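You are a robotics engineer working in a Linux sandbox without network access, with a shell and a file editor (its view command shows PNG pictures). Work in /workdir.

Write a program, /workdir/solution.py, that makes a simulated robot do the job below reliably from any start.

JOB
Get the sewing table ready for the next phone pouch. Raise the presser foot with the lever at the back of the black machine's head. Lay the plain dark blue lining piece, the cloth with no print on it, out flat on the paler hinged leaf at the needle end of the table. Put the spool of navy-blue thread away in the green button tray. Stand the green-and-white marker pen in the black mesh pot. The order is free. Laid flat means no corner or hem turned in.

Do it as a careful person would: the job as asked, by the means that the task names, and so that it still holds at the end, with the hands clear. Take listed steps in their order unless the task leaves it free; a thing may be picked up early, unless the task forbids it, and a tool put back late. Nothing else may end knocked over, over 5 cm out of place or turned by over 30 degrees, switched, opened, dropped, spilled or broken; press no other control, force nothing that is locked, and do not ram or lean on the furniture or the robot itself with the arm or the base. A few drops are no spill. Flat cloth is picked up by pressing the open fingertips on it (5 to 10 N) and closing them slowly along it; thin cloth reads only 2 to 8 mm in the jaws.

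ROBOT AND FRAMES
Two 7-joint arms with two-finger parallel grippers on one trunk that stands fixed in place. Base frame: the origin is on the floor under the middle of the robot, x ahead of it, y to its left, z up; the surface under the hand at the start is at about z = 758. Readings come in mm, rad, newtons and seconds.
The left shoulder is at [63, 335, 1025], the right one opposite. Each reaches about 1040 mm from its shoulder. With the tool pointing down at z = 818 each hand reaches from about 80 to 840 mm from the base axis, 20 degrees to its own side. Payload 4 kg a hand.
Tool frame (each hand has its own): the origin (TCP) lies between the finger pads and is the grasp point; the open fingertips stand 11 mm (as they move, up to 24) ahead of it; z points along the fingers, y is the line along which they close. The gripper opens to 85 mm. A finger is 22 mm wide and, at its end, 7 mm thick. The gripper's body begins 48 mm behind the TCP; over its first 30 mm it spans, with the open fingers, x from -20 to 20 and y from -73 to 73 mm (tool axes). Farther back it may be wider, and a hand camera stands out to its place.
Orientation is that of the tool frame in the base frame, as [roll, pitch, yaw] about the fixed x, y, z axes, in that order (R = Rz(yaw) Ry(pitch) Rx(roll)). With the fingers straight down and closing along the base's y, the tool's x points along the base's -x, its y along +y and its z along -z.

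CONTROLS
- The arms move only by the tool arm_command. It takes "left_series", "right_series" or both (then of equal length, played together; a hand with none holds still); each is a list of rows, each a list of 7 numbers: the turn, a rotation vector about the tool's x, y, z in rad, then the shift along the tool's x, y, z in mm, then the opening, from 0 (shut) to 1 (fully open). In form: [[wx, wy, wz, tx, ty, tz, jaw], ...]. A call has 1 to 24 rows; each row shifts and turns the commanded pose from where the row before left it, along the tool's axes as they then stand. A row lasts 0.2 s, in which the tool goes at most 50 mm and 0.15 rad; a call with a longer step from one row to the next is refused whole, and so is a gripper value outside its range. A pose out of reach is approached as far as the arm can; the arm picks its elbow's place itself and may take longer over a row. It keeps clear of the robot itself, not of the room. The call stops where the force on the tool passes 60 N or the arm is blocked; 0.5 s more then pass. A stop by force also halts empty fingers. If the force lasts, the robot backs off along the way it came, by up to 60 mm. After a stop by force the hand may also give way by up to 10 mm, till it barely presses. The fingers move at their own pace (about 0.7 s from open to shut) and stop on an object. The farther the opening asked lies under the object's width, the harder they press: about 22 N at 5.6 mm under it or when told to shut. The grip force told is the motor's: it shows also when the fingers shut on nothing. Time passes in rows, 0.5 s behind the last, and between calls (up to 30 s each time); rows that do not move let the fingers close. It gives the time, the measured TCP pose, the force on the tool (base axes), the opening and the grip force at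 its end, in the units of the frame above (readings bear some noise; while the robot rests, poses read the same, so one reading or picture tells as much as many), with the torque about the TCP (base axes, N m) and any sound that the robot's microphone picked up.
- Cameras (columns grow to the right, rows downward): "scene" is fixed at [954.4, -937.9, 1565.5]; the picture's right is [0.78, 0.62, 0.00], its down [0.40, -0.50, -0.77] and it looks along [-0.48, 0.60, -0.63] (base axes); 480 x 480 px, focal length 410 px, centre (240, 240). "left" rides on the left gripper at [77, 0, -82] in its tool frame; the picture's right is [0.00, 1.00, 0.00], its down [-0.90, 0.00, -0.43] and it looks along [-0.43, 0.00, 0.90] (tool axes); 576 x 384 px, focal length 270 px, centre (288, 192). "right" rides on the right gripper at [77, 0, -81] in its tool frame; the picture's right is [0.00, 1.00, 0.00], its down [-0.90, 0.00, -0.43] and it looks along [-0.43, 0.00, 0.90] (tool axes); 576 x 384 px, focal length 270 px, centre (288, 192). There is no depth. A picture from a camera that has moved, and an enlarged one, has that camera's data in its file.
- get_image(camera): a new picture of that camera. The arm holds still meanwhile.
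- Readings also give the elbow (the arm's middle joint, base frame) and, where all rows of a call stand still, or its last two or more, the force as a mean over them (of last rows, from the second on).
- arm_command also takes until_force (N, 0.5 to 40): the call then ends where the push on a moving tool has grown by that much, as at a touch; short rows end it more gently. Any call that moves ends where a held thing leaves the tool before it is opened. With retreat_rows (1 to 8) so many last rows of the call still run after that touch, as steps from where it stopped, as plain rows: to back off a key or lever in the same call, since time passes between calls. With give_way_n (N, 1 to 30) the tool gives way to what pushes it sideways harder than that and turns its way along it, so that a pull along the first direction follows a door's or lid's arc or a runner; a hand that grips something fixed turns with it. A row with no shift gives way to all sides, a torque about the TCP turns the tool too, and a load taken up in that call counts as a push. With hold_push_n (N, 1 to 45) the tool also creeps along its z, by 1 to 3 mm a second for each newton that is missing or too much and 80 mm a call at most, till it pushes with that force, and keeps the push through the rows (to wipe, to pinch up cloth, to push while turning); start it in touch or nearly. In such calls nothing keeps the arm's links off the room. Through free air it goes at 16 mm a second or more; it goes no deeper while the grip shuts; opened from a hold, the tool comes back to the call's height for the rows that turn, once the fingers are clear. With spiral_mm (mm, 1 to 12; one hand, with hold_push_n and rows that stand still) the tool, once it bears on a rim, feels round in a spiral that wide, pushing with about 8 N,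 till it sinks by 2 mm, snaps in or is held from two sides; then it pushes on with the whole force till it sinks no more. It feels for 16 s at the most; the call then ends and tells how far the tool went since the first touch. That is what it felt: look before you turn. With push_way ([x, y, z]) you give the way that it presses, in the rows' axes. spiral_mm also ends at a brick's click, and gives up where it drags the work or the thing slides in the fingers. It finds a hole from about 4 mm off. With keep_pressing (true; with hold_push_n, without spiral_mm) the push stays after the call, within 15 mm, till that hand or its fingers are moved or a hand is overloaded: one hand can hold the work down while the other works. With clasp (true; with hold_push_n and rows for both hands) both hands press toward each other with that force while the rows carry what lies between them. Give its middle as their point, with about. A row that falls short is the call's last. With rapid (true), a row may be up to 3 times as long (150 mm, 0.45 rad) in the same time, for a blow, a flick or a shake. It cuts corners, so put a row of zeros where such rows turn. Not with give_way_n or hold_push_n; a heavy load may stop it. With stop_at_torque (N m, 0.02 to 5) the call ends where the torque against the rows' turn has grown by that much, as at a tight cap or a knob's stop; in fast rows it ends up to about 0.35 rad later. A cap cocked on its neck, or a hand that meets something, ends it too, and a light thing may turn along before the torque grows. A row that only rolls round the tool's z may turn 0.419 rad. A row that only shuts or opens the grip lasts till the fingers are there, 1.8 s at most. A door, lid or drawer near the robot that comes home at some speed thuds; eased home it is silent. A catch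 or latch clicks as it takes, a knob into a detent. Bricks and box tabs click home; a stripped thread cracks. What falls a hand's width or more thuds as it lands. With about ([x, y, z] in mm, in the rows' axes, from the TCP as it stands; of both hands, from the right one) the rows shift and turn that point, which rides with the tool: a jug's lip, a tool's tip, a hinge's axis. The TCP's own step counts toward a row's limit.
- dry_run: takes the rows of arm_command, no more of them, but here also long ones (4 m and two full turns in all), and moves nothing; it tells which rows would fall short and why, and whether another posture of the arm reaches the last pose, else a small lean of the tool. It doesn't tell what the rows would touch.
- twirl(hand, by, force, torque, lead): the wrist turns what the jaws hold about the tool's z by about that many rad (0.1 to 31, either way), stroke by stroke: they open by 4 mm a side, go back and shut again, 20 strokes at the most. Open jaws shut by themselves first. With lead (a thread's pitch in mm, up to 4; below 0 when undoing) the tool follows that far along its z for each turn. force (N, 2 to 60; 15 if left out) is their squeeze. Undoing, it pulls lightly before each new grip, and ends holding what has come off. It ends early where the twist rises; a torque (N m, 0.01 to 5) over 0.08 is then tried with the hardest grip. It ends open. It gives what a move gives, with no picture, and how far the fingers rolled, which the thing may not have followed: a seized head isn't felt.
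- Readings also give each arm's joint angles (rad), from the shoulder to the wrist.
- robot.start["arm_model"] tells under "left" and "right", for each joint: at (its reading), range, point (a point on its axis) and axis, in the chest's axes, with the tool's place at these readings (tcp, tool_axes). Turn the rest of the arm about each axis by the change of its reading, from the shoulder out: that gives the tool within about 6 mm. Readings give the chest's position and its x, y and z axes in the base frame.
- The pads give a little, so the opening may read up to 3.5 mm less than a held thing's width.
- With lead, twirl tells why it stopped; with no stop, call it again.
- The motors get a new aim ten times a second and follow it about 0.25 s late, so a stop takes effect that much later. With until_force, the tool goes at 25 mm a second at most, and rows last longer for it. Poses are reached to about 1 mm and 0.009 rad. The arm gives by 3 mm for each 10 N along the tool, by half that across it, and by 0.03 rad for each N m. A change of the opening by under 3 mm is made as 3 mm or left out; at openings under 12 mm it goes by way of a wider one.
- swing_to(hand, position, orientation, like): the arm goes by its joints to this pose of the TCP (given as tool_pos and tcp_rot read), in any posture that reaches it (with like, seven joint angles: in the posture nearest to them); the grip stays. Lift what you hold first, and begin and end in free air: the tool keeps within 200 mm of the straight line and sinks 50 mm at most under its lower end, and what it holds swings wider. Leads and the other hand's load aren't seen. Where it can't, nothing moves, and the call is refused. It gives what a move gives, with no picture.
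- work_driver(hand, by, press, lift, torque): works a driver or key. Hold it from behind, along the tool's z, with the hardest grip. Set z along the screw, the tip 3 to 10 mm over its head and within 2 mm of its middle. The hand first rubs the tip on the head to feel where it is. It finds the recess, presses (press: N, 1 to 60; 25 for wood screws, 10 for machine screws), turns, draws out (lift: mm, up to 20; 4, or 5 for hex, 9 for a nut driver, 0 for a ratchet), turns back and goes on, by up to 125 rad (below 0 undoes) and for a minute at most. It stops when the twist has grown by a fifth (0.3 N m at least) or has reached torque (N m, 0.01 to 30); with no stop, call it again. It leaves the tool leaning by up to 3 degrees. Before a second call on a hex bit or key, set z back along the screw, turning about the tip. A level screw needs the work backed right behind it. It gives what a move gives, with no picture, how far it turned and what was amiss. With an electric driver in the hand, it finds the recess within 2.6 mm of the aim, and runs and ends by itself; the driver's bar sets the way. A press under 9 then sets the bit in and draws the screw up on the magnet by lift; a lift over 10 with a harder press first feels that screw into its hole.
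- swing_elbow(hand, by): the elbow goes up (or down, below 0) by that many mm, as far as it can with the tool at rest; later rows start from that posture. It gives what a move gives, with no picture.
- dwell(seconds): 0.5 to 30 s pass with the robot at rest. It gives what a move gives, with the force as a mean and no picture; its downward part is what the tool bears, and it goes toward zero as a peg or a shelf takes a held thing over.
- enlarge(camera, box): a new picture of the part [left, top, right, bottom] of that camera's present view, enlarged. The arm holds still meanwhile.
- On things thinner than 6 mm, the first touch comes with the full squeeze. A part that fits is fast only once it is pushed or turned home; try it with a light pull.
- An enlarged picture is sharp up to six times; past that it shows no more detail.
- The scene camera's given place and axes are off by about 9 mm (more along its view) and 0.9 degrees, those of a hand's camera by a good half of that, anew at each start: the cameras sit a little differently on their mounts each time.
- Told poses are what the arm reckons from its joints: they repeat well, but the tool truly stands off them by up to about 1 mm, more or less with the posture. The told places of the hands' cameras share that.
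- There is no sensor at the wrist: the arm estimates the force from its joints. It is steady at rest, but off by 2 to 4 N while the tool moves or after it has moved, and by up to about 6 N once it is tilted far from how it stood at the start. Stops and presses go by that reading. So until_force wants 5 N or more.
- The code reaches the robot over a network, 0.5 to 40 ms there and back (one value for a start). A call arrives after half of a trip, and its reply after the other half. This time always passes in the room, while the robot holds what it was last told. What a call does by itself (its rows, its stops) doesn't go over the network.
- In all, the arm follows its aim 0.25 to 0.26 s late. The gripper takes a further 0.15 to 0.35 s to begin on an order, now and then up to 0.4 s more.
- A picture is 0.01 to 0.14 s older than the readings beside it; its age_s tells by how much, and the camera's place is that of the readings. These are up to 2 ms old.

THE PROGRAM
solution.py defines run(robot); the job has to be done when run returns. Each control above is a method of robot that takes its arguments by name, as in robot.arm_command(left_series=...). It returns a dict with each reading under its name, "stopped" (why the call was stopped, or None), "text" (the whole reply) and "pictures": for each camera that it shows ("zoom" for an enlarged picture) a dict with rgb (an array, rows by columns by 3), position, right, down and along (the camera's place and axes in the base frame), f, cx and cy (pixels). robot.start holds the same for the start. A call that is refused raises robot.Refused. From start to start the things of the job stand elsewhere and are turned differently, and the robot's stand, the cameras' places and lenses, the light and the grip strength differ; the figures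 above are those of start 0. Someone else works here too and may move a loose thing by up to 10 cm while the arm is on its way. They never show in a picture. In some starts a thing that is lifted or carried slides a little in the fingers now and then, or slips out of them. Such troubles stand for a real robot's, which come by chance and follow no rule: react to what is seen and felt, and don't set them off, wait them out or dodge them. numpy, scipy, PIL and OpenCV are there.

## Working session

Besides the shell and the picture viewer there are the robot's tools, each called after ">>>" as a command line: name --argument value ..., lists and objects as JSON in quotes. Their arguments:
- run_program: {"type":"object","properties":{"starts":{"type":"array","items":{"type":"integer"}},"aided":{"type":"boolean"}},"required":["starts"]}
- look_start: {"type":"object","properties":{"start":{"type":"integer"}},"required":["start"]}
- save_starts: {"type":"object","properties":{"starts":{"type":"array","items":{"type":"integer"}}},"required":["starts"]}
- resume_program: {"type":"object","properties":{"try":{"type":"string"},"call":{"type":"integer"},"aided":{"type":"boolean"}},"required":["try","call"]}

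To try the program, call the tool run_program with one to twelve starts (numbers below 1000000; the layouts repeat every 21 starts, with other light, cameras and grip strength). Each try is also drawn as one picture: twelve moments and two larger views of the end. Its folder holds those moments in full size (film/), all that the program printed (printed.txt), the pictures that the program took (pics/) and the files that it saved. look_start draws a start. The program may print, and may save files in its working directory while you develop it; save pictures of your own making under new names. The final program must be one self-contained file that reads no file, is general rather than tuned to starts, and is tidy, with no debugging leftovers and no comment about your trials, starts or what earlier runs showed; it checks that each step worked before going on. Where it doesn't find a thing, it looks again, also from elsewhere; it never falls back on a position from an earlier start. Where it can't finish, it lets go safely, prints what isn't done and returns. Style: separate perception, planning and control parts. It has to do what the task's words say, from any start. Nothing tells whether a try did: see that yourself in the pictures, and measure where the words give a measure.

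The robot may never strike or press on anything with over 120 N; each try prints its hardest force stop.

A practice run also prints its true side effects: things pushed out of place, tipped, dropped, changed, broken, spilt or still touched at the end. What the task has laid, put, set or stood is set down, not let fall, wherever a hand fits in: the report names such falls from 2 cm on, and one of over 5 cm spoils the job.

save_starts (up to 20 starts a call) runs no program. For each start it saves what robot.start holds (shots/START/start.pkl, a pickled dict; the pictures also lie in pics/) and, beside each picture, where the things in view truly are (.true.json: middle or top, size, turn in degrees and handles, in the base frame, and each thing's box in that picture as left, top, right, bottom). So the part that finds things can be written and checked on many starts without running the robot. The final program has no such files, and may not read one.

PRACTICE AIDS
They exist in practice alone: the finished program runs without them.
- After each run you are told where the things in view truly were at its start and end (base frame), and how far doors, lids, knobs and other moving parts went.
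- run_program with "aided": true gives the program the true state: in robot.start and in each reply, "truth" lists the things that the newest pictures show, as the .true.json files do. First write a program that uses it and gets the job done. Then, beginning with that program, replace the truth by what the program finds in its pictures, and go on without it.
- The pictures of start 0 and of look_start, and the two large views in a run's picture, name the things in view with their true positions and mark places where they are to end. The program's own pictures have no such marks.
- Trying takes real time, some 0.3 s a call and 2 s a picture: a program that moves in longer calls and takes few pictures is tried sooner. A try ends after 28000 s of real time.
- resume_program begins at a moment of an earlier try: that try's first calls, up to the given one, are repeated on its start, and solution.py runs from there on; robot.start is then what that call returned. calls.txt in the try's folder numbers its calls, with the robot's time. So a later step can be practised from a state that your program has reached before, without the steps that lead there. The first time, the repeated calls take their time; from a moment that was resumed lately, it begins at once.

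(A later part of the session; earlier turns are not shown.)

```bash
cd /workdir && ls . src dev runs && wc -l src/* && cat dev/build.sh && cat dev/fake.py
```

```text
.:
dev
pics
runs
shots
solution.py
src
src_v1
start0

dev:
all.py
brief.py
build.sh
cal1.py
common.py
comp.pkl
comp.py
data.py
e1.py
e2.py
e3.py
e4.py
e5.py
ev.py
evs.pkl
evs.py
fake.py
h_left.png
h_right.png
hook_drop.py
kin.py
lib.py
lib0.py
m.png
mont.py
sc0.png
sc18.png
sc9.png
showfalse.py
spy.py
stub.py
trouble.py

runs:
003_start0
004_start0
005_start0
006_start0
006_start3
007_start1
008_start0
008_start11
008_start14
008_start3
008_start4
008_start6
009_start0
009_start12
010_start10
010_start14
010_start15
010_start16
010_start2
010_start20
010_start5
010_start7
011_start7
011_start9
012_start13
012_start17
012_start18
012_start19
012_start21
012_start22
012_start23
012_start8
013_start24
013_start25
013_start26
013_start27
013_start28
013_start29
014_start25
014_start28
014_start29
014_start30
014_start31

src:
a_head.py
b1.py
b2.py
c_plan.py
d_ctl.py
e_job.py
  129 src/a_head.py
  165 src/b1.py
  331 src/b2.py
  250 src/c_plan.py
  127 src/d_ctl.py
  492 src/e_job.py
 1494 total
#!/bin/bash
cd /workdir
case $1 in
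 stub) cat src/a_head.py dev/stub.py src/c_plan.py src/d_ctl.py src/e_job.py dev/spy.py > solution.py;;
 spy) cat src/a_head.py src/b1.py src/b2.py src/c_plan.py src/d_ctl.py src/e_job.py dev/spy.py > solution.py;;
 drop) cat src/a_head.py src/b1.py src/b2.py src/c_plan.py src/d_ctl.py src/e_job.py dev/spy.py dev/hook_drop.py > solution.py;;
 final) cat src/a_head.py src/b1.py src/b2.py src/c_plan.py src/d_ctl.py src/e_job.py > solution.py;;
esac
python3 -c "import solution"
"""Offline kinematic stand-in: exercises job logic and planning with mocked sight."""
import sys,pickle,json,traceback,io,contextlib as cl,collections,time
import numpy as np
src='\n'.join(open('/workdir/src/'+f).read() for f in('a_head.py','b1.py','b2.py','c_plan.py','d_ctl.py','e_job.py'))
exec(compile(src,'all.py','exec'));open('/workdir/dev/all.py','w').write(src)
class Refused(Exception): pass
class Fake:
    Refused=Refused
    def __init__(s,k,seed,slip,move):
        s.rng=np.random.default_rng(seed);s.start=pickle.load(open(f'/workdir/shots/{k}/start.pkl','rb'))
        T={}
        for c in('scene','left','right'):
            for t in json.load(open(f'/workdir/shots/{k}/pics/000_{c}.true.json')): T[t['name']]=t
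        s.leaf=np.array(T['table leaf top']['top'],float);s.M=Pose(s.leaf+[-30,550,0],np.eye(3))
        s.o={'spool':Rod(s.M.p+[0,68,210.5],UP),'pen':Rod(s.M.p+[-20,-320,9],level(90)),'lining':Rod(s.M.p+[338,-528,1],level(-3)),
             'tray':Rod(at_height(T['button tray']['centre'],758),UP),'pot':Rod(at_height(T['pen pot']['centre'],758),UP)}
        s.ch={h:Chain(s.start,h) for h in('left','right')};s.q={h:np.array(s.start[h+'_joint angles']) for h in s.ch}
        s.pose={h:s.ch[h].forward(s.q[h])[0] for h in s.ch};s.w={h:85. for h in s.ch};s.held={h:None for h in s.ch}
        s.n=0;s.slip=slip;s.lever=0;s.notes=[];s.move=move;s.minclear=99
    def reply(s,stopped=None):
        s.n+=1;r={'stopped':stopped,'text':''}
        for h in s.ch: r.update({h+'_tool_pos':s.pose[h].p,h+'_tcp_rot':Rotation.from_matrix(s.pose[h].R).as_euler('xyz'),h+'_width':s.w[h],h+'_joint angles':s.q[h]})
        return r
    def free(s,name,p,r):
        m=p-s.M.p
        if not(-90<m[0]<590 and -720<m[1]<560): return False
        if abs(m[0])<45+r and (40-r<m[1]<150+r or abs(m[1]+150)<15+r): return False
        return all(gap(p,s.o[o].centre)>d+r for o,d in(('tray',68),('pot',42),('pen',20),('spool',25)) if o!=name)
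    def scatter(s,name,p,spread):
        while True:
            c=at_height(p,758)+np.r_[s.rng.normal(0,spread,2),0];a=level(s.rng.uniform(0,360));L=55 if name=='pen' else 8
            if all(s.free(name,c+t*L*a,10 if name=='pen' else 16) for t in(-1,-.5,0,.5,1)): break
        s.o[name]=Rod(c+21.5*UP,UP) if name=='spool' and s.rng.random()<.2 else Rod(c+(9 if name=='pen' else 14)*UP,a)
        s.notes.append((name,(s.o[name].centre-s.M.p).round().tolist(),round(heading_of(s.o[name].axis))))
    def lowest(s,h,pose):
        z=pose.p[2]-tip_drop(pose.R,s.w[h])-758
        if s.held[h]:
            n,rod=s.held[h];c=place_in(pose,rod.centre);az=abs((pose.R@rod.axis)[2]);L,r=(67.5,9) if n=='pen' else (21.5,14)
            floor=758+(7 if gap(c,s.o['tray'].centre)<45 else 4 if gap(c,s.o['pot'].centre)<45 else 0)
            z=min(z,c[2]-L*az-r*math.sqrt(max(0,1-az*az))-floor)
        return z
    def arm_command(s,until_force=None,hold_push_n=None,push_way=None,**k):
        (key,rows),=k.items();h=key.split('_')[0];assert 1<=len(rows)<=24
        for r in rows:
            if np.linalg.norm(r[:3])>.1501 or np.linalg.norm(r[3:6])>50.01: raise Refused('long row')
        for r in rows:
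            p=s.pose[h];new=Pose(p.p+p.R@r[3:6],p.R@Rotation.from_rotvec(r[:3]).as_matrix())
            if until_force and s.lowest(h,new)<-1 and new.p[2]<p.p[2]-.1: return s.reply('force')
            q=s.ch[h].solve(new,s.q[h])
            if q is None: return s.reply()
            s.q[h],s.pose[h]=q,new
            if hold_push_n: s.o['lining']=Rod(s.o['lining'].centre+new.p-p.p,s.o['lining'].axis)
            want=r[6]*85
            if s.held[h] and want>s.w[h]+2:
                n=s.held[h][0];s.held[h]=None
            if not s.held[h]:
                s.w[h]=want
                if np.linalg.norm(new.p-lever_pose(s.M,s.lever).p)<9 or (s.lever<0): s.w[h]=max(want,11.6)
                if want<12 and any(np.linalg.norm(new.p-lever_pose(s.M,a).p)<5 for a in range(0,84,2)) : s.w[h]=11.6;s.lever=82 if np.linalg.norm(new.p-lever_pose(s.M,82).p)<5 else s.lever
                for n,wd in(('pen',17),('spool',27)):
                    rod=in_tool(s.o[n],new);t=np.clip(((0,0,14)-rod.centre)@rod.axis,-50 if n=='pen' else -15,50 if n=='pen' else 15)
                    if want<wd and np.linalg.norm(rod.centre+t*rod.axis-(0,0,14))<14:
                        pt=rod.centre+t*rod.axis;ax=rod.axis
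                        if abs(ax[1])<.85: ax=unit(ax*(1,0,1))
                        s.held[h]=(n,Rod(pt*(1,0,1)-t*ax,ax));s.w[h]=wd
            if s.held[h]:
                n,rod=s.held[h];s.o[n]=Rod(place_in(new,rod.centre),new.R@rod.axis)
                if np.linalg.norm(r[3:6])>6 and s.rng.random()<s.slip and len(s.notes)<4:
                    s.held[h]=None;s.w[h]=0;s.scatter(n,s.o[n].centre,120 if n=='spool' else 50);return s.reply('the held thing left the tool')
            for n in list(s.move):
                if np.linalg.norm(new.p-s.o[n].centre)<s.move[n]:
                    del s.move[n]
                    for _ in range(50):
                        c=s.o[n].centre+s.rng.uniform(50,100)*level(s.rng.uniform(0,360));m=c-s.M.p
                        if s.free(n,c,65) and (n=='lining' or m[1]>-400) and (n in('pen','lining') or m[0]>130): s.o[n]=Rod(c,s.o[n].axis);s.notes.append(('moved',n,m.round().tolist()));break
        return s.reply()
    def dry_run(s,**k): return {'text':''}
    def swing_to(s,hand,position,orientation,like):
        s.q[hand]=np.array(like);s.pose[hand]=Pose(np.array(position),Rotation.from_euler('xyz',orientation).as_matrix());return s.reply()
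    def get_image(s,camera):
        p=s.pose[camera];A=p.R@CAMERA_AXES;s.n+=1
        return {'pictures':{camera:dict(rgb=np.zeros((384,576,3),np.uint8),position=place_in(p,CAMERA_PLACE),right=A[:,0],down=A[:,1],along=A[:,2],f=270.,cx=288.,cy=192.)}}
F=None
def colour_layers(rgb): return {}
def calibrate(shots): return {'left':np.zeros(7),'right':np.zeros(7)},758.
def Overhead(*a): return None
def find_machine(o): return F.M
def find_leaf(o,m): return Sighting(F.leaf,level(0),1)
def find_held_pen(v,e,c): return e
def bare_spots(v,l): return np.zeros((0,3))
def shows_pen_in_pot(v,pot): return gap(F.o['pen'].centre,F.o['pot'].centre)<35
def finder(n):
    def f(view,machine,expected=None):
        c,a=F.o[n]
        if n=='pen' and abs(a[2])>.5: return None
        if expected and np.abs(c-expected.centre)[:2].max()>160 and not(n=='spool' and c[2]>900): return None
        if n=='pen': P=c+np.linspace(-65,65,12)[:,None]*a
        elif n=='pot': P=c+np.vstack([rings((40,),98,12),rings((35,),0,12)])
        else: P=c+rings(({'spool':18,'tray':50,'lining':80}[n],),0,12)
        seen=view.sample(view.clear,P[None])[1][0]
        M=[Block(Pose(place_in(F.M,at_height(m,0)),F.M.R),hf,0,758+b,758+t) for m,hf,b,t in MACHINE_BLOCKS[:3]]
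        if c[2]<900: seen=seen*[distance_to(M,np.linspace(p,view.eye,25),0)>0 for p in P]
        if seen.mean()<(.5 if expected else .9) or np.linalg.norm(c-view.eye)>650: return None
        if n=='spool' and a[2]>.7 and unit(view.eye-c)[2]>.9 and not(expected and expected.score>0 and gap(expected.centre,c)<14): return None
        return Sighting(c+np.r_[F.rng.normal(0,1.5,2),0],UP if abs(a[2])>.7 else unit(a*(1,1,0)),1.)
    return f
for n in FINDERS: FINDERS[n]=finder(n)
def one(a):
    global F
    k,seed,slip,mv=a;F=Fake(k,seed,slip,{})
    if mv: F.move={str(F.rng.choice(['pen','pot','tray','lining'])):F.rng.uniform(120,300)}
    out=io.StringIO();t=time.process_time()
    with cl.redirect_stdout(out):
        try: run(F)
        except Exception: print('CRASH',traceback.format_exc()[-500:])
    ok=gap(F.o['spool'].centre,F.o['tray'].centre)<30 and gap(F.o['pen'].centre,F.o['pot'].centre)<30 and gap(F.o['lining'].centre,F.leaf)<30
    L=[l for l in out.getvalue().split('\n') if l and 'slipped' not in l and 'is ready' not in l]
    return k,seed,ok,F.n,round(time.process_time()-t),F.notes,dict(collections.Counter(L))
if __name__=='__main__':
    from multiprocessing import Pool
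    slip,mv,s0,n=float(sys.argv[1]),int(sys.argv[2]),int(sys.argv[3]),int(sys.argv[4]);good=0
    for r in Pool(2).imap(one,[(s%21,s,slip,mv) for s in range(s0,s0+n)]):
        good+=r[2]
        if not r[2] or r[6]: print(r,flush=True)
    print('ok',good,'of',n)
```

```bash
cd /workdir && cat src/a_head.py src/b1.py src/b2.py
```

```text
"""Get the sewing table ready: presser foot up, spool in the tray, pen in the pot, lining on the leaf.

Parts: geometry, perception (pictures to places), planning (places to poses and routes),
control (routes to robot calls) and the job, which joins them. Lengths are in mm.
"""
import contextlib
import itertools
import math
from collections import namedtuple

import cv2
import numpy as np
from scipy.optimize import least_squares
from scipy.spatial.transform import Rotation

# ======================================================================================
# Sizes of the things
# ======================================================================================

TABLE_Z = 758.0                         # nominal; the calibration measures it
WORK_AREA = (250, 1100, -850, 750)      # x and y range that is searched

PEN_LENGTH, PEN_RADIUS, PEN_CAP, PEN_TAIL = 135.0, 9.0, 47.0, 7.0
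SPOOL_LENGTH, SPOOL_RADIUS = 43.0, 14.0
TRAY_SIDE, TRAY_HEIGHT, BUTTON_HEIGHT = 100.0, 26.0, 7.0
POT_RADIUS, POT_HEIGHT, POT_FLOOR = 40.0, 98.0, 4.0
LINING_HALF = (100.0, 75.0)

# Parts of the machine in its own frame: origin on the table under the middle of the arm,
# y toward the hand wheel, x from the lever's side to the far side.
LEVER_PIVOT = np.array([-35.0, -147.0, 114.0])
LEVER_HANDLE = np.array([-55.0, -147.0, 65.0])
LEVER_SWING, LEVER_WIDTH = 82.0, 11.6
SPOOL_SEAT = np.array([0.0, 68.0, 189.0])
MACHINE_BLOCKS = (                      # middle, half size, lowest and highest point
    ((0, -145), (34, 40), 0, 202),      # head
    ((0, -30), (28, 76), 105, 195),     # arm
    ((0, 95), (42, 55), 0, 202),        # pillar
    ((0, 228), (74, 78), 0, 227),       # hand wheel and crank
)

# The hand camera's nominal place and axes (right, down, along as columns) in the tool frame.
CAMERA_PLACE = np.array([77.0, 0.0, -81.0])
CAMERA_AXES = np.array([[0.0, 1.0, 0.0], [-0.9024, 0.0, -0.4309], [-0.4309, 0.0, 0.9024]]).T
MAX_OPENING = 85.0


class Setback(Exception):
    """A step did not go as planned; it may be tried again."""


# ======================================================================================
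# Geometry
# ======================================================================================

UP = np.array([0.0, 0.0, 1.0])
Pose = namedtuple("Pose", "p R")
Rod = namedtuple("Rod", "centre axis")      # a pen or a spool


def unit(v):
    return np.asarray(v, float) / np.linalg.norm(v)


def turn(axis, degrees):
    return Rotation.from_rotvec(unit(axis) * math.radians(degrees)).as_matrix()


def level(heading):
    """Level unit vector with this heading in degrees."""
    return np.array([math.cos(math.radians(heading)), math.sin(math.radians(heading)), 0.0])


def heading_of(v):
    return math.degrees(math.atan2(v[1], v[0]))


def at_height(xy, z):
    return np.array([xy[0], xy[1], z], float)


def gap(a, b):
    """Level distance of two points."""
    return math.hypot(a[0] - b[0], a[1] - b[1])


def facing(heading, tilt, roll=0.0):
    """Tool axes with the fingers leaning from straight down toward a heading.

    The camera rides on top of the leaning hand; a roll of 180 degrees puts it underneath.
    """
    return turn(UP, heading) @ turn((0, 1, 0), -tilt) @ np.diag([1.0, -1.0, -1.0]) @ turn(UP, roll)


def shifted(pose, by):
    return Pose(pose.p + by, pose.R)


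def backed(pose, distance):
    """The pose drawn back along the fingers."""
    return shifted(pose, -distance * pose.R[:, 2])


def rotation_between(a, b):
    return Rotation.from_matrix(a.T @ b).as_rotvec()


def in_steps(start, poses, step, angle=0.12):
    """Poses along straight legs through the given ones, no farther apart than step and angle."""
    out = []
    for goal in poses:
        twist = rotation_between(start.R, goal.R)
        n = max(1, math.ceil(max(np.linalg.norm(goal.p - start.p) / step, np.linalg.norm(twist) / angle)))
        for share in np.arange(1, n + 1) / n:
            out.append(Pose(start.p + share * (goal.p - start.p),
                            start.R @ Rotation.from_rotvec(share * twist).as_matrix()))
        start = goal
    return out


def place_in(frame, local):
    return frame.p + frame.R @ local


def tip_ahead(opening):
    """How far the fingertips stand ahead of the tool's origin."""
    return float(np.interp(opening, (0, 20, 45, 70, 85), (24, 23.5, 21, 16, 11)))


# ======================================================================================
# Perception
# ======================================================================================

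class Camera:
    """The geometry of one picture from a hand camera.

    The mount corrects the told camera: a shift (mm), a turn (mrad) and a zoom (per mille).
    """

    def __init__(self, picture, mount):
        told = np.array([picture[name] for name in ("right", "down", "along")], float).T
        tool_axes = told @ CAMERA_AXES.T
        self.tool = Pose(picture["position"] - tool_axes @ CAMERA_PLACE, tool_axes)
        self.eye = picture["position"] + told @ mount[:3]
        self.axes = told @ Rotation.from_rotvec(mount[3:6] / 1000).as_matrix()
        self.focal = picture["f"] * (1 + mount[6] / 1000)
        self.middle = np.array([picture["cx"], picture["cy"]]) - 0.5

    def project(self, points):
        seen = (points - self.eye) @ self.axes
        return seen[..., :2] / np.maximum(seen[..., 2:], 1.0) * self.focal + self.middle

    def on_level(self, pixels, z):
        """Where the rays through the pixels meet the level plane at z."""
        rays = np.c_[(pixels - self.middle) / self.focal, np.ones(len(pixels))] @ self.axes.T
        return self.eye + rays * ((z - self.eye[2]) / np.minimum(rays[:, 2:], -1e-3))


class View(Camera):
    """A picture as layers of colour likeness, with the hand's own fingers masked out."""

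    def __init__(self, picture, opening, mount, table_z):
        super().__init__(picture, mount)
        self.rgb, self.table_z = picture["rgb"], table_z
        self.clear = self.finger_mask(opening)
        self.layers = colour_layers(self.rgb)

    def hide(self, balls):
        """Masks out what the hand holds, given as balls in the tool frame."""
        for ball in balls:
            centre = place_in(self.tool, ball[:3])
            radius = self.focal * (ball[3] + 1) / np.linalg.norm(centre - self.eye)
            cv2.circle(self.clear, np.round(self.project(centre)).astype(int).tolist(), int(radius), 0, -1)

    def finger_mask(self, opening):
        half, tip = opening / 2, tip_ahead(opening)
        pad = [(11, half, tip), (11, half + 7, tip), (11, half, tip - 40), (11, half + 14, tip - 35)]
        link = [(13, half + 6, tip - 42), (13, half + 30, tip - 42), (18, half + 38, -60), (18, 8, -66)]
        palm = [(20, 0, -68), (20, 35, -68), (30, 0, -75), (30, 35, -75)]
        clear = np.ones(self.rgb.shape[:2], np.uint8)
        for part, side in itertools.product((pad, link, palm), (-1, 1)):
            corners = np.array([(front * x, side * y, z) for x, y, z in part for front in (-1, 1)], float)
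            pixels = self.project(corners @ self.tool.R.T + self.tool.p)
            cv2.fillConvexPoly(clear, cv2.convexHull(np.round(pixels).astype(np.int32)), 0)
        return cv2.erode(clear, np.ones((5, 5), np.uint8)).astype(np.float32)

    def sample(self, image, points):
        """The image's values at a 2-d array of points, and whether each of them is in sight."""
        pixels = self.project(points).astype(np.float32)
        return cv2.remap(image, pixels, None, cv2.INTER_LINEAR), cv2.remap(self.clear, pixels, None, cv2.INTER_NEAREST)


def ramp(values, none, full):
    return np.clip((values - none) / (full - none), 0, 1)


def filled(layer):
    """The layer with the holes and bays of its larger patches filled in."""
    outlines, _ = cv2.findContours((layer > 0.5).astype(np.uint8), cv2.RETR_EXTERNAL, cv2.CHAIN_APPROX_SIMPLE)
    hulls = np.zeros(layer.shape, np.uint8)
    for outline in outlines:
        if cv2.contourArea(outline) > 60:
            cv2.fillConvexPoly(hulls, cv2.convexHull(outline), 1)
    return np.maximum(layer, cv2.erode(hulls, np.ones((3, 3), np.uint8)))


def colour_layers(rgb):
    """For each colour that matters, how like it each pixel is, from 0 to 1."""
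    red, green, blue = np.log(cv2.GaussianBlur(rgb.astype(np.float32), (0, 0), 0.7) + 8).transpose(2, 0, 1)
    r, b = red - green, blue - green
    wood = (r > 0.2) & (b < -0.2)
    light = green - (np.median(green[wood]) if wood.mean() > 0.03 else math.log(95))
    neutral = ramp(np.abs(r), 0.3, 0.18) * ramp(np.abs(b), 0.36, 0.24)
    return {
        "teal": filled(ramp(r, -0.1, -0.4) * ramp(b, -0.45, -0.3) * ramp(b, 0.35, 0.2)),
        "green": ramp(r, -0.1, -0.3) * ramp(b, -0.2, -0.38) * ramp(light, 0.9, 0.7),
        "blue": ramp(b, 0.2, 0.45) * ramp(r, -0.05, -0.25),
        "navy": ramp(b, 0.1, 0.25) * ramp(r, -0.45, -0.3) * ramp(r, 0.35, 0.2) * ramp(light, 0.75, 0.5),
        "gold": ramp(b, -0.2, -0.6) * ramp(r, 0.32, 0.2) * ramp(r, -0.3, -0.15) * ramp(light, -0.3, 0.15),
        "white": neutral * ramp(light, 0.1, 0.55),
        "black": ramp(r, 0.32, 0.14) * ramp(r, -0.35, -0.2) * ramp(b, 0.45, 0.3) * ramp(light, 0.35, -0.05),
        "red wood": ramp(r, 0.25, 0.42) * ramp(b, -0.1, -0.25),
        "pale wood": ramp(r, 0.42, 0.3) * ramp(r, 0.0, 0.12) * ramp(b, -0.15, -0.28) * ramp(light, -0.4, 0.0),
    }


def level_grid(area, pitch, z):
    """Points over an area (x and y range) at a height: rows along x, columns along y."""
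    x, y = np.meshgrid(np.arange(area[0], area[1], pitch), np.arange(area[2], area[3], pitch), indexing="ij")
    return np.dstack([x, y, np.full(x.shape, float(z))])


# ---- calibration of the hand cameras ------------------------------------------------------

def peak_offset(values):
    """The place of a sharp peak within its 3 x 3 neighbourhood; None for a flat one or a ridge."""
    slope = np.array([values[2, 1] - values[0, 1], values[1, 2] - values[1, 0]]) / 2
    mixed = (values[2, 2] + values[0, 0] - values[0, 2] - values[2, 0]) / 4
    bend = np.array([[values[2, 1] + values[0, 1] - 2 * values[1, 1], mixed],
                     [mixed, values[1, 2] + values[1, 0] - 2 * values[1, 1]]])
    return -np.linalg.solve(bend, slope) if np.linalg.eigvalsh(bend).max() < -0.008 else None


def matching_spots(first, second, size=14, reach=18):
    """Cells of two overhead maps, each an image and its mask, that show the same spots."""
    shared = cv2.erode(first[1] & second[1], np.ones((2 * size + 5, 2 * size + 5), np.uint8))
    wide = size + reach
    shared[:wide], shared[-wide:], shared[:, :wide], shared[:, -wide:] = 0, 0, 0, 0
    corners = cv2.goodFeaturesToTrack(first[0], 120, 0.002, 16, mask=shared, blockSize=9)
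    pairs = []
    for j, i in [] if corners is None else corners[:, 0].astype(int):
        fit = cv2.matchTemplate(second[0][i - wide:i + wide + 1, j - wide:j + wide + 1],
                                first[0][i - size:i + size + 1, j - size:j + size + 1], cv2.TM_CCOEFF_NORMED)
        a, b = np.unravel_index(fit.argmax(), fit.shape)
        if fit[a, b] > 0.85 and min(a, b) > 0 and max(a, b) < 2 * reach:
            offset = peak_offset(fit[a - 1:a + 2, b - 1:b + 2])
            if offset is not None:
                pairs.append([(i, j), (i + a - reach + offset[0], j + b - reach + offset[1])])
    return np.array(pairs, float).reshape(-1, 2, 2)


def calibrate(shots, pitch=1.5):
    """Each camera's mount and the table's height, such that all pictures agree on the table's top."""
    grid = level_grid(WORK_AREA, pitch, TABLE_Z)
    cameras, maps = [], []
    for _, picture in shots:
        view = View(picture, MAX_OPENING, np.zeros(7), TABLE_Z)
        view.clear = cv2.erode(view.clear, np.ones((25, 25), np.uint8))
        grey, seen = view.sample(cv2.cvtColor(view.rgb, cv2.COLOR_RGB2GRAY), grid)
        cameras.append(Camera(picture, np.zeros(7)))
        near = np.linalg.norm(grid - view.eye, axis=2) < 750
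        maps.append((cv2.GaussianBlur(grey, (0, 0), 1), (seen * near).astype(np.uint8)))
    links = []
    for pair in itertools.combinations(range(len(shots)), 2):
        cells = matching_spots(maps[pair[0]], maps[pair[1]])
        points = grid[0, 0] + np.dstack([cells * pitch, np.zeros(cells.shape[:2])])
        links.append([(k, cameras[k].project(points[:, side])) for side, k in enumerate(pair)])

    def unpack(values):
        return {"left": values[:7], "right": values[7:14]}, TABLE_Z + values[14]

    def misfits(values):
        mounts, z = unpack(values)
        now = [Camera(picture, mounts[hand]) for hand, picture in shots]
        return np.vstack([now[a].on_level(p, z) - now[b].on_level(q, z) for (a, p), (b, q) in links])[:, :2]

    spread = np.array(2 * [4, 4, 7, 7, 7, 7, 4] + [8], float)
    values = np.zeros(15)
    for scale in (10, 6, 3, 2, 1, 1):
        weights = 1 / scale / (1 + (np.linalg.norm(misfits(values), axis=1, keepdims=True) / scale) ** 2)
        values = least_squares(lambda v: np.r_[(misfits(v) * weights).ravel(), v / spread], values, max_nfev=4).x
    return unpack(values)


# ---- templates: what a thing should look like ---------------------------------------------
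# A template lists (layer, points, weight). The points are in the thing's own frame, with z
# counted from the table; a weight under zero marks points that should not have that colour.

def patch(xs, ys, z):
    return np.array(list(itertools.product(xs, ys, [z])), float)


def rings(radii, z, count=32):
    return np.array([r * level(360 * k / count) + z * UP for r in radii for k in range(count)])


def arc(radius, degrees, z):
    """Points on a circle, up to that angle on both sides of the x axis."""
    return np.array([radius * level(angle) + z * UP for angle in np.linspace(-degrees, degrees, 5)])


def frame_points(half_x, half_y, z, count=9):
    """Points on the sides of a rectangle, without its corners."""
    spread = np.linspace(-0.8, 0.8, count)
    return np.vstack([patch(spread * half_x, (-half_y, half_y), z), patch((-half_x, half_x), spread * half_y, z)])


def both_sides(*values):
    return [side * value for value in values for side in (-1, 1)]


span = np.linspace
BED_MEDAL = np.array([0.0, -40.0, 0.0])     # the gold medallion, in the machine's frame
BED_GOLD = tuple(("gold", points - BED_MEDAL, weight) for points, weight in (
    (patch(both_sides(70, 75, 80), span(-160, 125, 20), 1), 0.7),
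    (patch(both_sides(42, 52, 62, 72), (-215, -208), 1), 0.4),
    (patch(both_sides(42, 51, 60), span(-170, 30, 10), 1), -0.5),
    (rings((8, 16, 24), 1, 10) + BED_MEDAL, 0.3),
))
BED_EDGES = tuple(("red wood", points - BED_MEDAL, weight) for points, weight in (
    (patch(both_sides(84, 87, 88.5), span(-210, 130, 30), 1), -0.4),
    (patch(both_sides(90.5, 92, 95), span(-210, 130, 30), 1), 0.4),
    (patch(span(-70, 70, 14), (-221, -224, -225.7), 1), -0.2),
    (patch(span(-70, 70, 14), (-227.5, -229, -232), 1), 0.2),
))
LEAF = (
    ("pale wood", patch(span(-172, 172, 16), span(-160, 150, 15), 0), 1.0),
    ("red wood", patch(span(-150, 150, 12), span(100, 150, 6), 0), -0.3),
    ("red wood", patch(span(-150, 150, 12), span(160, 220, 6), 0), 0.3),
    ("red wood", patch(span(148, 176, 6), span(-130, 130, 12), 0), -0.3),
    ("red wood", patch(span(184, 212, 6), span(-130, 130, 12), 0), 0.3),
)
LINING_FACE = patch(span(-90, 90, 19), span(-66, 66, 13), 1)
LINING = (
    ("blue", LINING_FACE, 0.5),
    ("blue", np.vstack([frame_points(*np.subtract(LINING_HALF, d), 1) for d in (2, 5, 9)]), 0.5),
    ("blue", np.vstack([frame_points(*np.add(LINING_HALF, d), 1) for d in (2, 5, 9)]), -0.7),
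)
TRAY = (
    ("teal", np.vstack([frame_points(half, half, TRAY_HEIGHT) for half in (43, 45, 47)]), 0.5),
    ("teal", np.vstack([frame_points(half, half, 0) for half in (41, 43, 45)]), 0.5),
    ("teal", np.vstack([frame_points(half, half, TRAY_HEIGHT) for half in (49.5, 51, 53)]), -0.4),
    ("teal", np.vstack([frame_points(half, half, 0) for half in (47.5, 49, 51)]), -0.4),
)
POT = (
    ("black", rings((38.5, 40), POT_HEIGHT - 4, 48), 0.7),
    ("black", rings((31, 44, 46), POT_HEIGHT, 24), -0.7),
    ("black", rings((12, 26, 36), POT_FLOOR, 16), 0.5),
    ("black", rings((44, 48), 0, 24), -0.5),
)
PEN_CAP_MIDDLE = (PEN_LENGTH - PEN_CAP) / 2     # the origin of the pen's template
LYING_PEN = (
    ("white", patch(span(-101, -26, 16), (-4, 0, 4), 15), 0.4),
    ("green", patch(span(-21.5, 20, 9), (-4, 0, 4), 15), 0.5),
    ("green", patch((-110, -107), (-4, 0, 4), 15), 0.1),
    ("green", patch(span(-20, 20, 9), both_sides(12, 15), PEN_RADIUS), -0.3),
    ("white", patch(span(-100, -25, 9), both_sides(11, 14), PEN_RADIUS), -0.2),
    ("green", patch((-31, -28, -25.5, 26, 29), (-4, 0, 4), 17), -0.2),
)
SPOOL_END = SPOOL_LENGTH / 2
# The spool's frame has its origin in the middle, z toward the nearer end and x toward the camera.
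SPOOL = (
    ("navy", np.vstack([arc(13, 55, z) for z in span(-16, 14, 6)]), 0.6),
    ("white", np.vstack([arc(13, 45, z) for z in span(-13, 7, 5)]), -0.4),
    ("white", rings((8, 12), SPOOL_END - 1, 12), 0.4),
    ("white", np.vstack([arc(SPOOL_RADIUS, 60, z) for z in both_sides(SPOOL_END - 1.2)]), 0.2),
    ("navy", np.vstack([patch([0], both_sides(16.5, 19), z) for z in span(-16, 16, 5)]), -0.35),
    ("navy", np.vstack([arc(SPOOL_RADIUS + d, 60, -SPOOL_END - d) for d in (1, 3)]), -0.2),
    ("white", np.vstack([arc(-SPOOL_RADIUS - d, 80, SPOOL_END + d) for d in (2.5, 4)]), -0.25),
)
SPOOL_END_ON = (
    ("white", rings((6, 9, 12, 13), SPOOL_END, 16), 1.0),
    ("white", rings((15, 16, 18), SPOOL_END, 16), -0.8),
)


def held_pen(cap_ahead):
    """The template of the pen seen along it from the hand: x toward its far end, y toward the camera."""
    end = PEN_LENGTH / 2
    near_band, far_band = (PEN_TAIL, PEN_CAP) if cap_ahead else (PEN_CAP, PEN_TAIL)

    def strip(xs, ys):
        return np.vstack([patch(xs, ys, z) for z in (-3, 0, 3)])

    return (
        ("green", strip([-end], span(-7, 7, 6)), 0.2),
        ("green", strip(span(1 - end, near_band - end - 1, 5), [PEN_RADIUS]), 0.15),
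        ("white", strip(span(near_band - end + 2, end - far_band - 3, 12), [PEN_RADIUS]), 0.3),
        ("green", strip(span(end - far_band + 2, end - 2, 6), [PEN_RADIUS]), 0.35),
        ("green", strip([-end], (-10.5, -12, -14)), -0.2),
        ("green", strip((end + 4, end + 9, end + 15), [PEN_RADIUS]), -0.2),
    )


# ---- fitting the templates ----------------------------------------------------------------

class Overhead:
    """The table's top from above, merged from several views; what stands up from it fades out."""

    def __init__(self, views, names, pitch=1.0):
        self.table_z, self.pitch = views[0].table_z, pitch
        grid = level_grid(WORK_AREA, pitch, self.table_z + 1)
        self.origin, self.layers = grid[0, 0], {}
        for name in names:
            values, seen = np.array([view.sample(view.layers[name], grid) for view in views]).swapaxes(0, 1)
            seen *= [np.linalg.norm(grid - view.eye, axis=2) < 750 for view in views]
            self.layers[name] = (values * seen).sum(axis=0) / np.maximum(seen.sum(axis=0), 1)
        self.clear = seen.max(axis=0)

    def project(self, points):
        return (points - self.origin)[..., 1::-1] / self.pitch

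    sample = View.sample


def laid_out(view, points, placements):
    """A template's points at each placement (x, y, heading in degrees)."""
    x, y, heading = placements.T[:, :, None]
    cos, sin = np.cos(np.radians(heading)), np.sin(np.radians(heading))
    u, v, z = points.T
    return np.dstack(np.broadcast_arrays(x + cos * u - sin * v, y + sin * u + cos * v, view.table_z + z))


def spool_layout(height, upright):
    """The counterpart of laid_out for the round spool, with its middle at that height."""
    def lay(view, points, placements):
        x, y, heading = placements.T
        centres = np.c_[x, y, np.full(len(x), view.table_z + height)]
        axes = np.c_[np.cos(np.radians(heading)), np.sin(np.radians(heading)), 0 * x] * (not upright) + UP * upright
        toward = view.eye - centres
        axes = axes * np.copysign(1, (axes * toward).sum(axis=1, keepdims=True))
        sides = np.cross(axes, toward)
        sides /= np.linalg.norm(sides, axis=1, keepdims=True) + 1e-9
        return centres[:, None] + points @ np.stack([np.cross(sides, axes), sides, axes], axis=1)
    return lay


def agreement(view, template, placements, lay=laid_out):
    """How well the view shows the template at each placement."""
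    if len(placements) > 4000:
        return np.concatenate([agreement(view, template, part, lay) for part in np.array_split(placements, 2)])
    total = 0.0
    for layer, points, weight in template:
        values, seen = view.sample(view.layers[layer], lay(view, points, placements))
        total = total + weight * (values * seen).sum(axis=1) / np.maximum(seen.sum(axis=1), 0.4 * len(points))
    return total


def around(place, reach):
    return place[0] - reach, place[0] + reach, place[1] - reach, place[1] + reach


def search_area(expected, reach=160):
    """The surroundings of an earlier sighting; without one, the whole work area."""
    return WORK_AREA if expected is None else around(expected.centre, reach)


def seeds(view, layer, z, area, pitch, grow=0):
    """Places of the area within a distance of that colour."""
    grid = level_grid(area, pitch, view.table_z + z)
    values, seen = view.sample(view.layers[layer], grid)
    size = 2 * round(grow / pitch) + 1
    return grid[cv2.dilate((values * seen > 0.4).astype(np.uint8), np.ones((size, size), np.uint8)) > 0][:, :2]


Fit = namedtuple("Fit", "score placement in_sight")


def best_fit(view, template, places, headings, pitch, swivel, lay=laid_out):
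    """The best placement, refined from the places and headings in steps of pitch and swivel."""
    if not len(places):
        return Fit(0.0, np.zeros(3), 0.0)
    placements = np.c_[np.repeat(places, len(headings), axis=0), np.tile(headings, len(places))]
    placements = placements[np.argsort(-agreement(view, template, placements, lay))[:12]]
    moves = np.array(list(itertools.product((0, -1, 1), repeat=3))) * (pitch, pitch, swivel)
    for scale in (0.6, 0.5, 0.3, 0.3, 0.15, 0.15, 0.08, 0.04):
        tried = placements[:, None] + scale * moves
        scores = agreement(view, template, tried.reshape(-1, 3), lay).reshape(len(tried), -1)
        placements = tried[np.arange(len(tried)), scores.argmax(axis=1)]
    best = placements[scores.max(axis=1).argmax()]
    points = np.vstack([points for _, points, _ in template])
    return Fit(scores.max(), best, view.sample(view.clear, lay(view, points, best[None]))[1].mean())


# ---- the things ---------------------------------------------------------------------------

# Where a thing was seen, its axis (a pen's toward the cap) and how well it fitted; 0 marks a mere expectation.
Sighting = namedtuple("Sighting", "centre axis score")


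def sighting(view, fit, z, least, expected, upright=False):
    """The fit as a sighting, if it is good enough; a thing that was not expected there has to show whole."""
    if fit.score < least or fit.in_sight < (0.4 if expected else 0.9):
        return None
    return Sighting(at_height(fit.placement, view.table_z + z), UP if upright else level(fit.placement[2]), fit.score)


def best_of(sightings):
    return max(filter(None, sightings), key=lambda found: found.score, default=None)


def find_machine(overhead):
    """The machine's frame, from the gold border and the edges of its bed."""
    rough = best_fit(overhead, BED_GOLD + BED_EDGES, seeds(overhead, "gold", 1, WORK_AREA, 6), range(0, 360, 4), 6, 3)
    if rough.score < 0.7:
        return None
    fine = best_fit(overhead, BED_EDGES, rough.placement[None, :2], rough.placement[2:], 2, 0.7).placement
    axes = turn(UP, fine[2])
    return Pose(at_height(fine, overhead.table_z) - axes @ BED_MEDAL, axes)


def find_leaf(overhead, machine):
    """The middle of the pale wood beyond the machine's needle end."""
    places = seeds(overhead, "pale wood", 0, WORK_AREA, 12)
    places = places[(places - machine.p[:2]) @ machine.R[:2, 1] < -300]
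    fit = best_fit(overhead, LEAF, places, [heading_of(machine.R[:, 0])], 12, 0)
    return sighting(overhead, fit, 0, 0.8, expected=True)


def find_lining(view, machine, expected=None):
    places = seeds(view, "blue", 1, search_area(expected), 14)
    return sighting(view, best_fit(view, LINING, places, range(0, 180, 12), 14, 12), 1, 0.6, expected)


def find_tray(view, machine, expected=None):
    places = seeds(view, "teal", TRAY_HEIGHT, search_area(expected), 6)
    return sighting(view, best_fit(view, TRAY, places, range(0, 90, 10), 6, 10), 0, 0.35, expected, upright=True)


def find_pot(view, machine, expected=None):
    places = seeds(view, "black", POT_FLOOR, search_area(expected), 3, grow=40 if expected else 0)
    return sighting(view, best_fit(view, POT, places, [0], 3, 0), 0, 0.42, expected, upright=True)


def find_pen(view, machine, expected=None):
    """A pen that lies on the table."""
    places = seeds(view, "green", PEN_RADIUS, search_area(expected, 210), 5)
    cap = sighting(view, best_fit(view, LYING_PEN, places, range(0, 360, 8), 5, 8), PEN_RADIUS, 0.52, expected)
    return cap and cap._replace(centre=cap.centre - PEN_CAP_MIDDLE * cap.axis)


def fit_spool(view, template, places, height, upright, least, expected):
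    headings, swivel = ([0], 0) if upright else (range(0, 180, 15), 15)
    fit = best_fit(view, template, places, headings, 4, swivel, spool_layout(height, upright))
    return sighting(view, fit, height, least, expected, upright)


def find_spool(view, machine, expected=None):
    """The navy spool: on the machine's pin, or standing or lying lower down."""
    if expected and expected.score > 0 and unit(view.eye - expected.centre) @ expected.axis > 0.93:
        # From above all spools look alike, so this one has to be just where it was seen from the side.
        height = expected.centre[2] - view.table_z
        places = seeds(view, "white", height + SPOOL_END, search_area(expected, 14), 4)
        return fit_spool(view, SPOOL_END_ON, places, height, True, 0.55, expected)
    pin = place_in(machine, SPOOL_SEAT) + SPOOL_END * UP
    places = seeds(view, "navy", SPOOL_RADIUS, search_area(expected), 4, grow=12)
    rays = np.c_[places, np.full(len(places), view.table_z + SPOOL_RADIUS)] - view.eye
    lengths = np.linalg.norm(rays, axis=1)
    past_pin = np.linalg.norm(np.cross(rays, pin - view.eye), axis=1) / lengths > 35
    places = places[past_pin & (lengths < 650) & (-rays[:, 2] > 0.6 * lengths)]
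    return best_of([fit_spool(view, SPOOL, pin[None, :2], pin[2] - view.table_z, True, 0.75, expected),
                    fit_spool(view, SPOOL, places, BUTTON_HEIGHT / 2 + SPOOL_END, True, 0.78, expected),
                    fit_spool(view, SPOOL, places, SPOOL_RADIUS, False, 0.78, expected)])


def shows_pen_in_pot(view, pot):
    """Whether a solid green end stands over the pot's mouth, with the pen's colours running down into the pot."""
    height = POT_FLOOR + PEN_LENGTH - 8
    tops = level_grid(around(pot.centre, 54), 3, view.table_z + height).reshape(-1, 3)
    green, _ = view.sample(view.layers["green"], tops[:, None] + rings((2, 5), 0, 8))
    tops = tops[green.mean(axis=1) > 0.7]
    if not len(tops):
        return False
    feet = pot.centre + rings((0.1, 15, 29), POT_FLOOR, 12)
    shares = span(0.08, 0.5, 12)[:, None]
    lines = (tops[:, None, None] * (1 - shares) + feet[:, None] * shares).reshape(-1, len(shares), 3)
    values, _ = view.sample(np.maximum(view.layers["white"], view.layers["green"]), lines[:30000])
    return values.mean(axis=1).max() > 0.6


def bare_spots(view, lining):
    """The points of the lining's full face, out to its corners, where the view shows no cloth."""
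    points = laid_out(view, LINING_FACE, np.array([[*lining.centre[:2], heading_of(lining.axis)]]))
    values, seen = view.sample(view.layers["blue"], points)
    return points[(values < 0.3) & (seen > 0)]


class BetweenFingers:
    """A view in the plane between the fingers: x and y span the tool's x and z."""

    def __init__(self, view):
        self.view, self.layers, self.table_z = view, view.layers, 0.0

    def sample(self, image, points):
        return self.view.sample(image, points[..., [0, 2, 1]] @ self.view.tool.R.T + self.view.tool.p)


def find_held_pen(view, expected, cap_ahead):
    """The pen in the tool frame, its axis toward the far end, after it may have slid or swung in the grip."""
    centre, way = expected.centre[[0, 2]], expected.axis[[0, 2]]
    ahead = (centre - (0, 18)) @ way
    pivot = centre - ahead * way
    slide, swing = np.array(list(itertools.product(span(-30, 30, 41), span(-36, 36, 49)))).T
    angle = math.atan2(way[1], way[0]) + np.radians(swing)
    ways = np.c_[np.cos(angle), np.sin(angle)]
    centres = pivot + (ahead + slide)[:, None] * ways
    side = np.sign((CAMERA_PLACE[[0, 2]] - centre) @ (-way[1], way[0]))
    template = [(layer, points * (1, side, 1), weight) for layer, points, weight in held_pen(cap_ahead)]
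    scores = agreement(BetweenFingers(view), template, np.c_[centres, np.degrees(angle)])
    best = np.argmax(scores - 1e-3 * (np.abs(slide) + np.abs(swing)))
    if scores[best] < 0.6:
        return expected
    return Rod(np.insert(centres[best], 1, 0.0), np.insert(ways[best], 1, 0.0))
```

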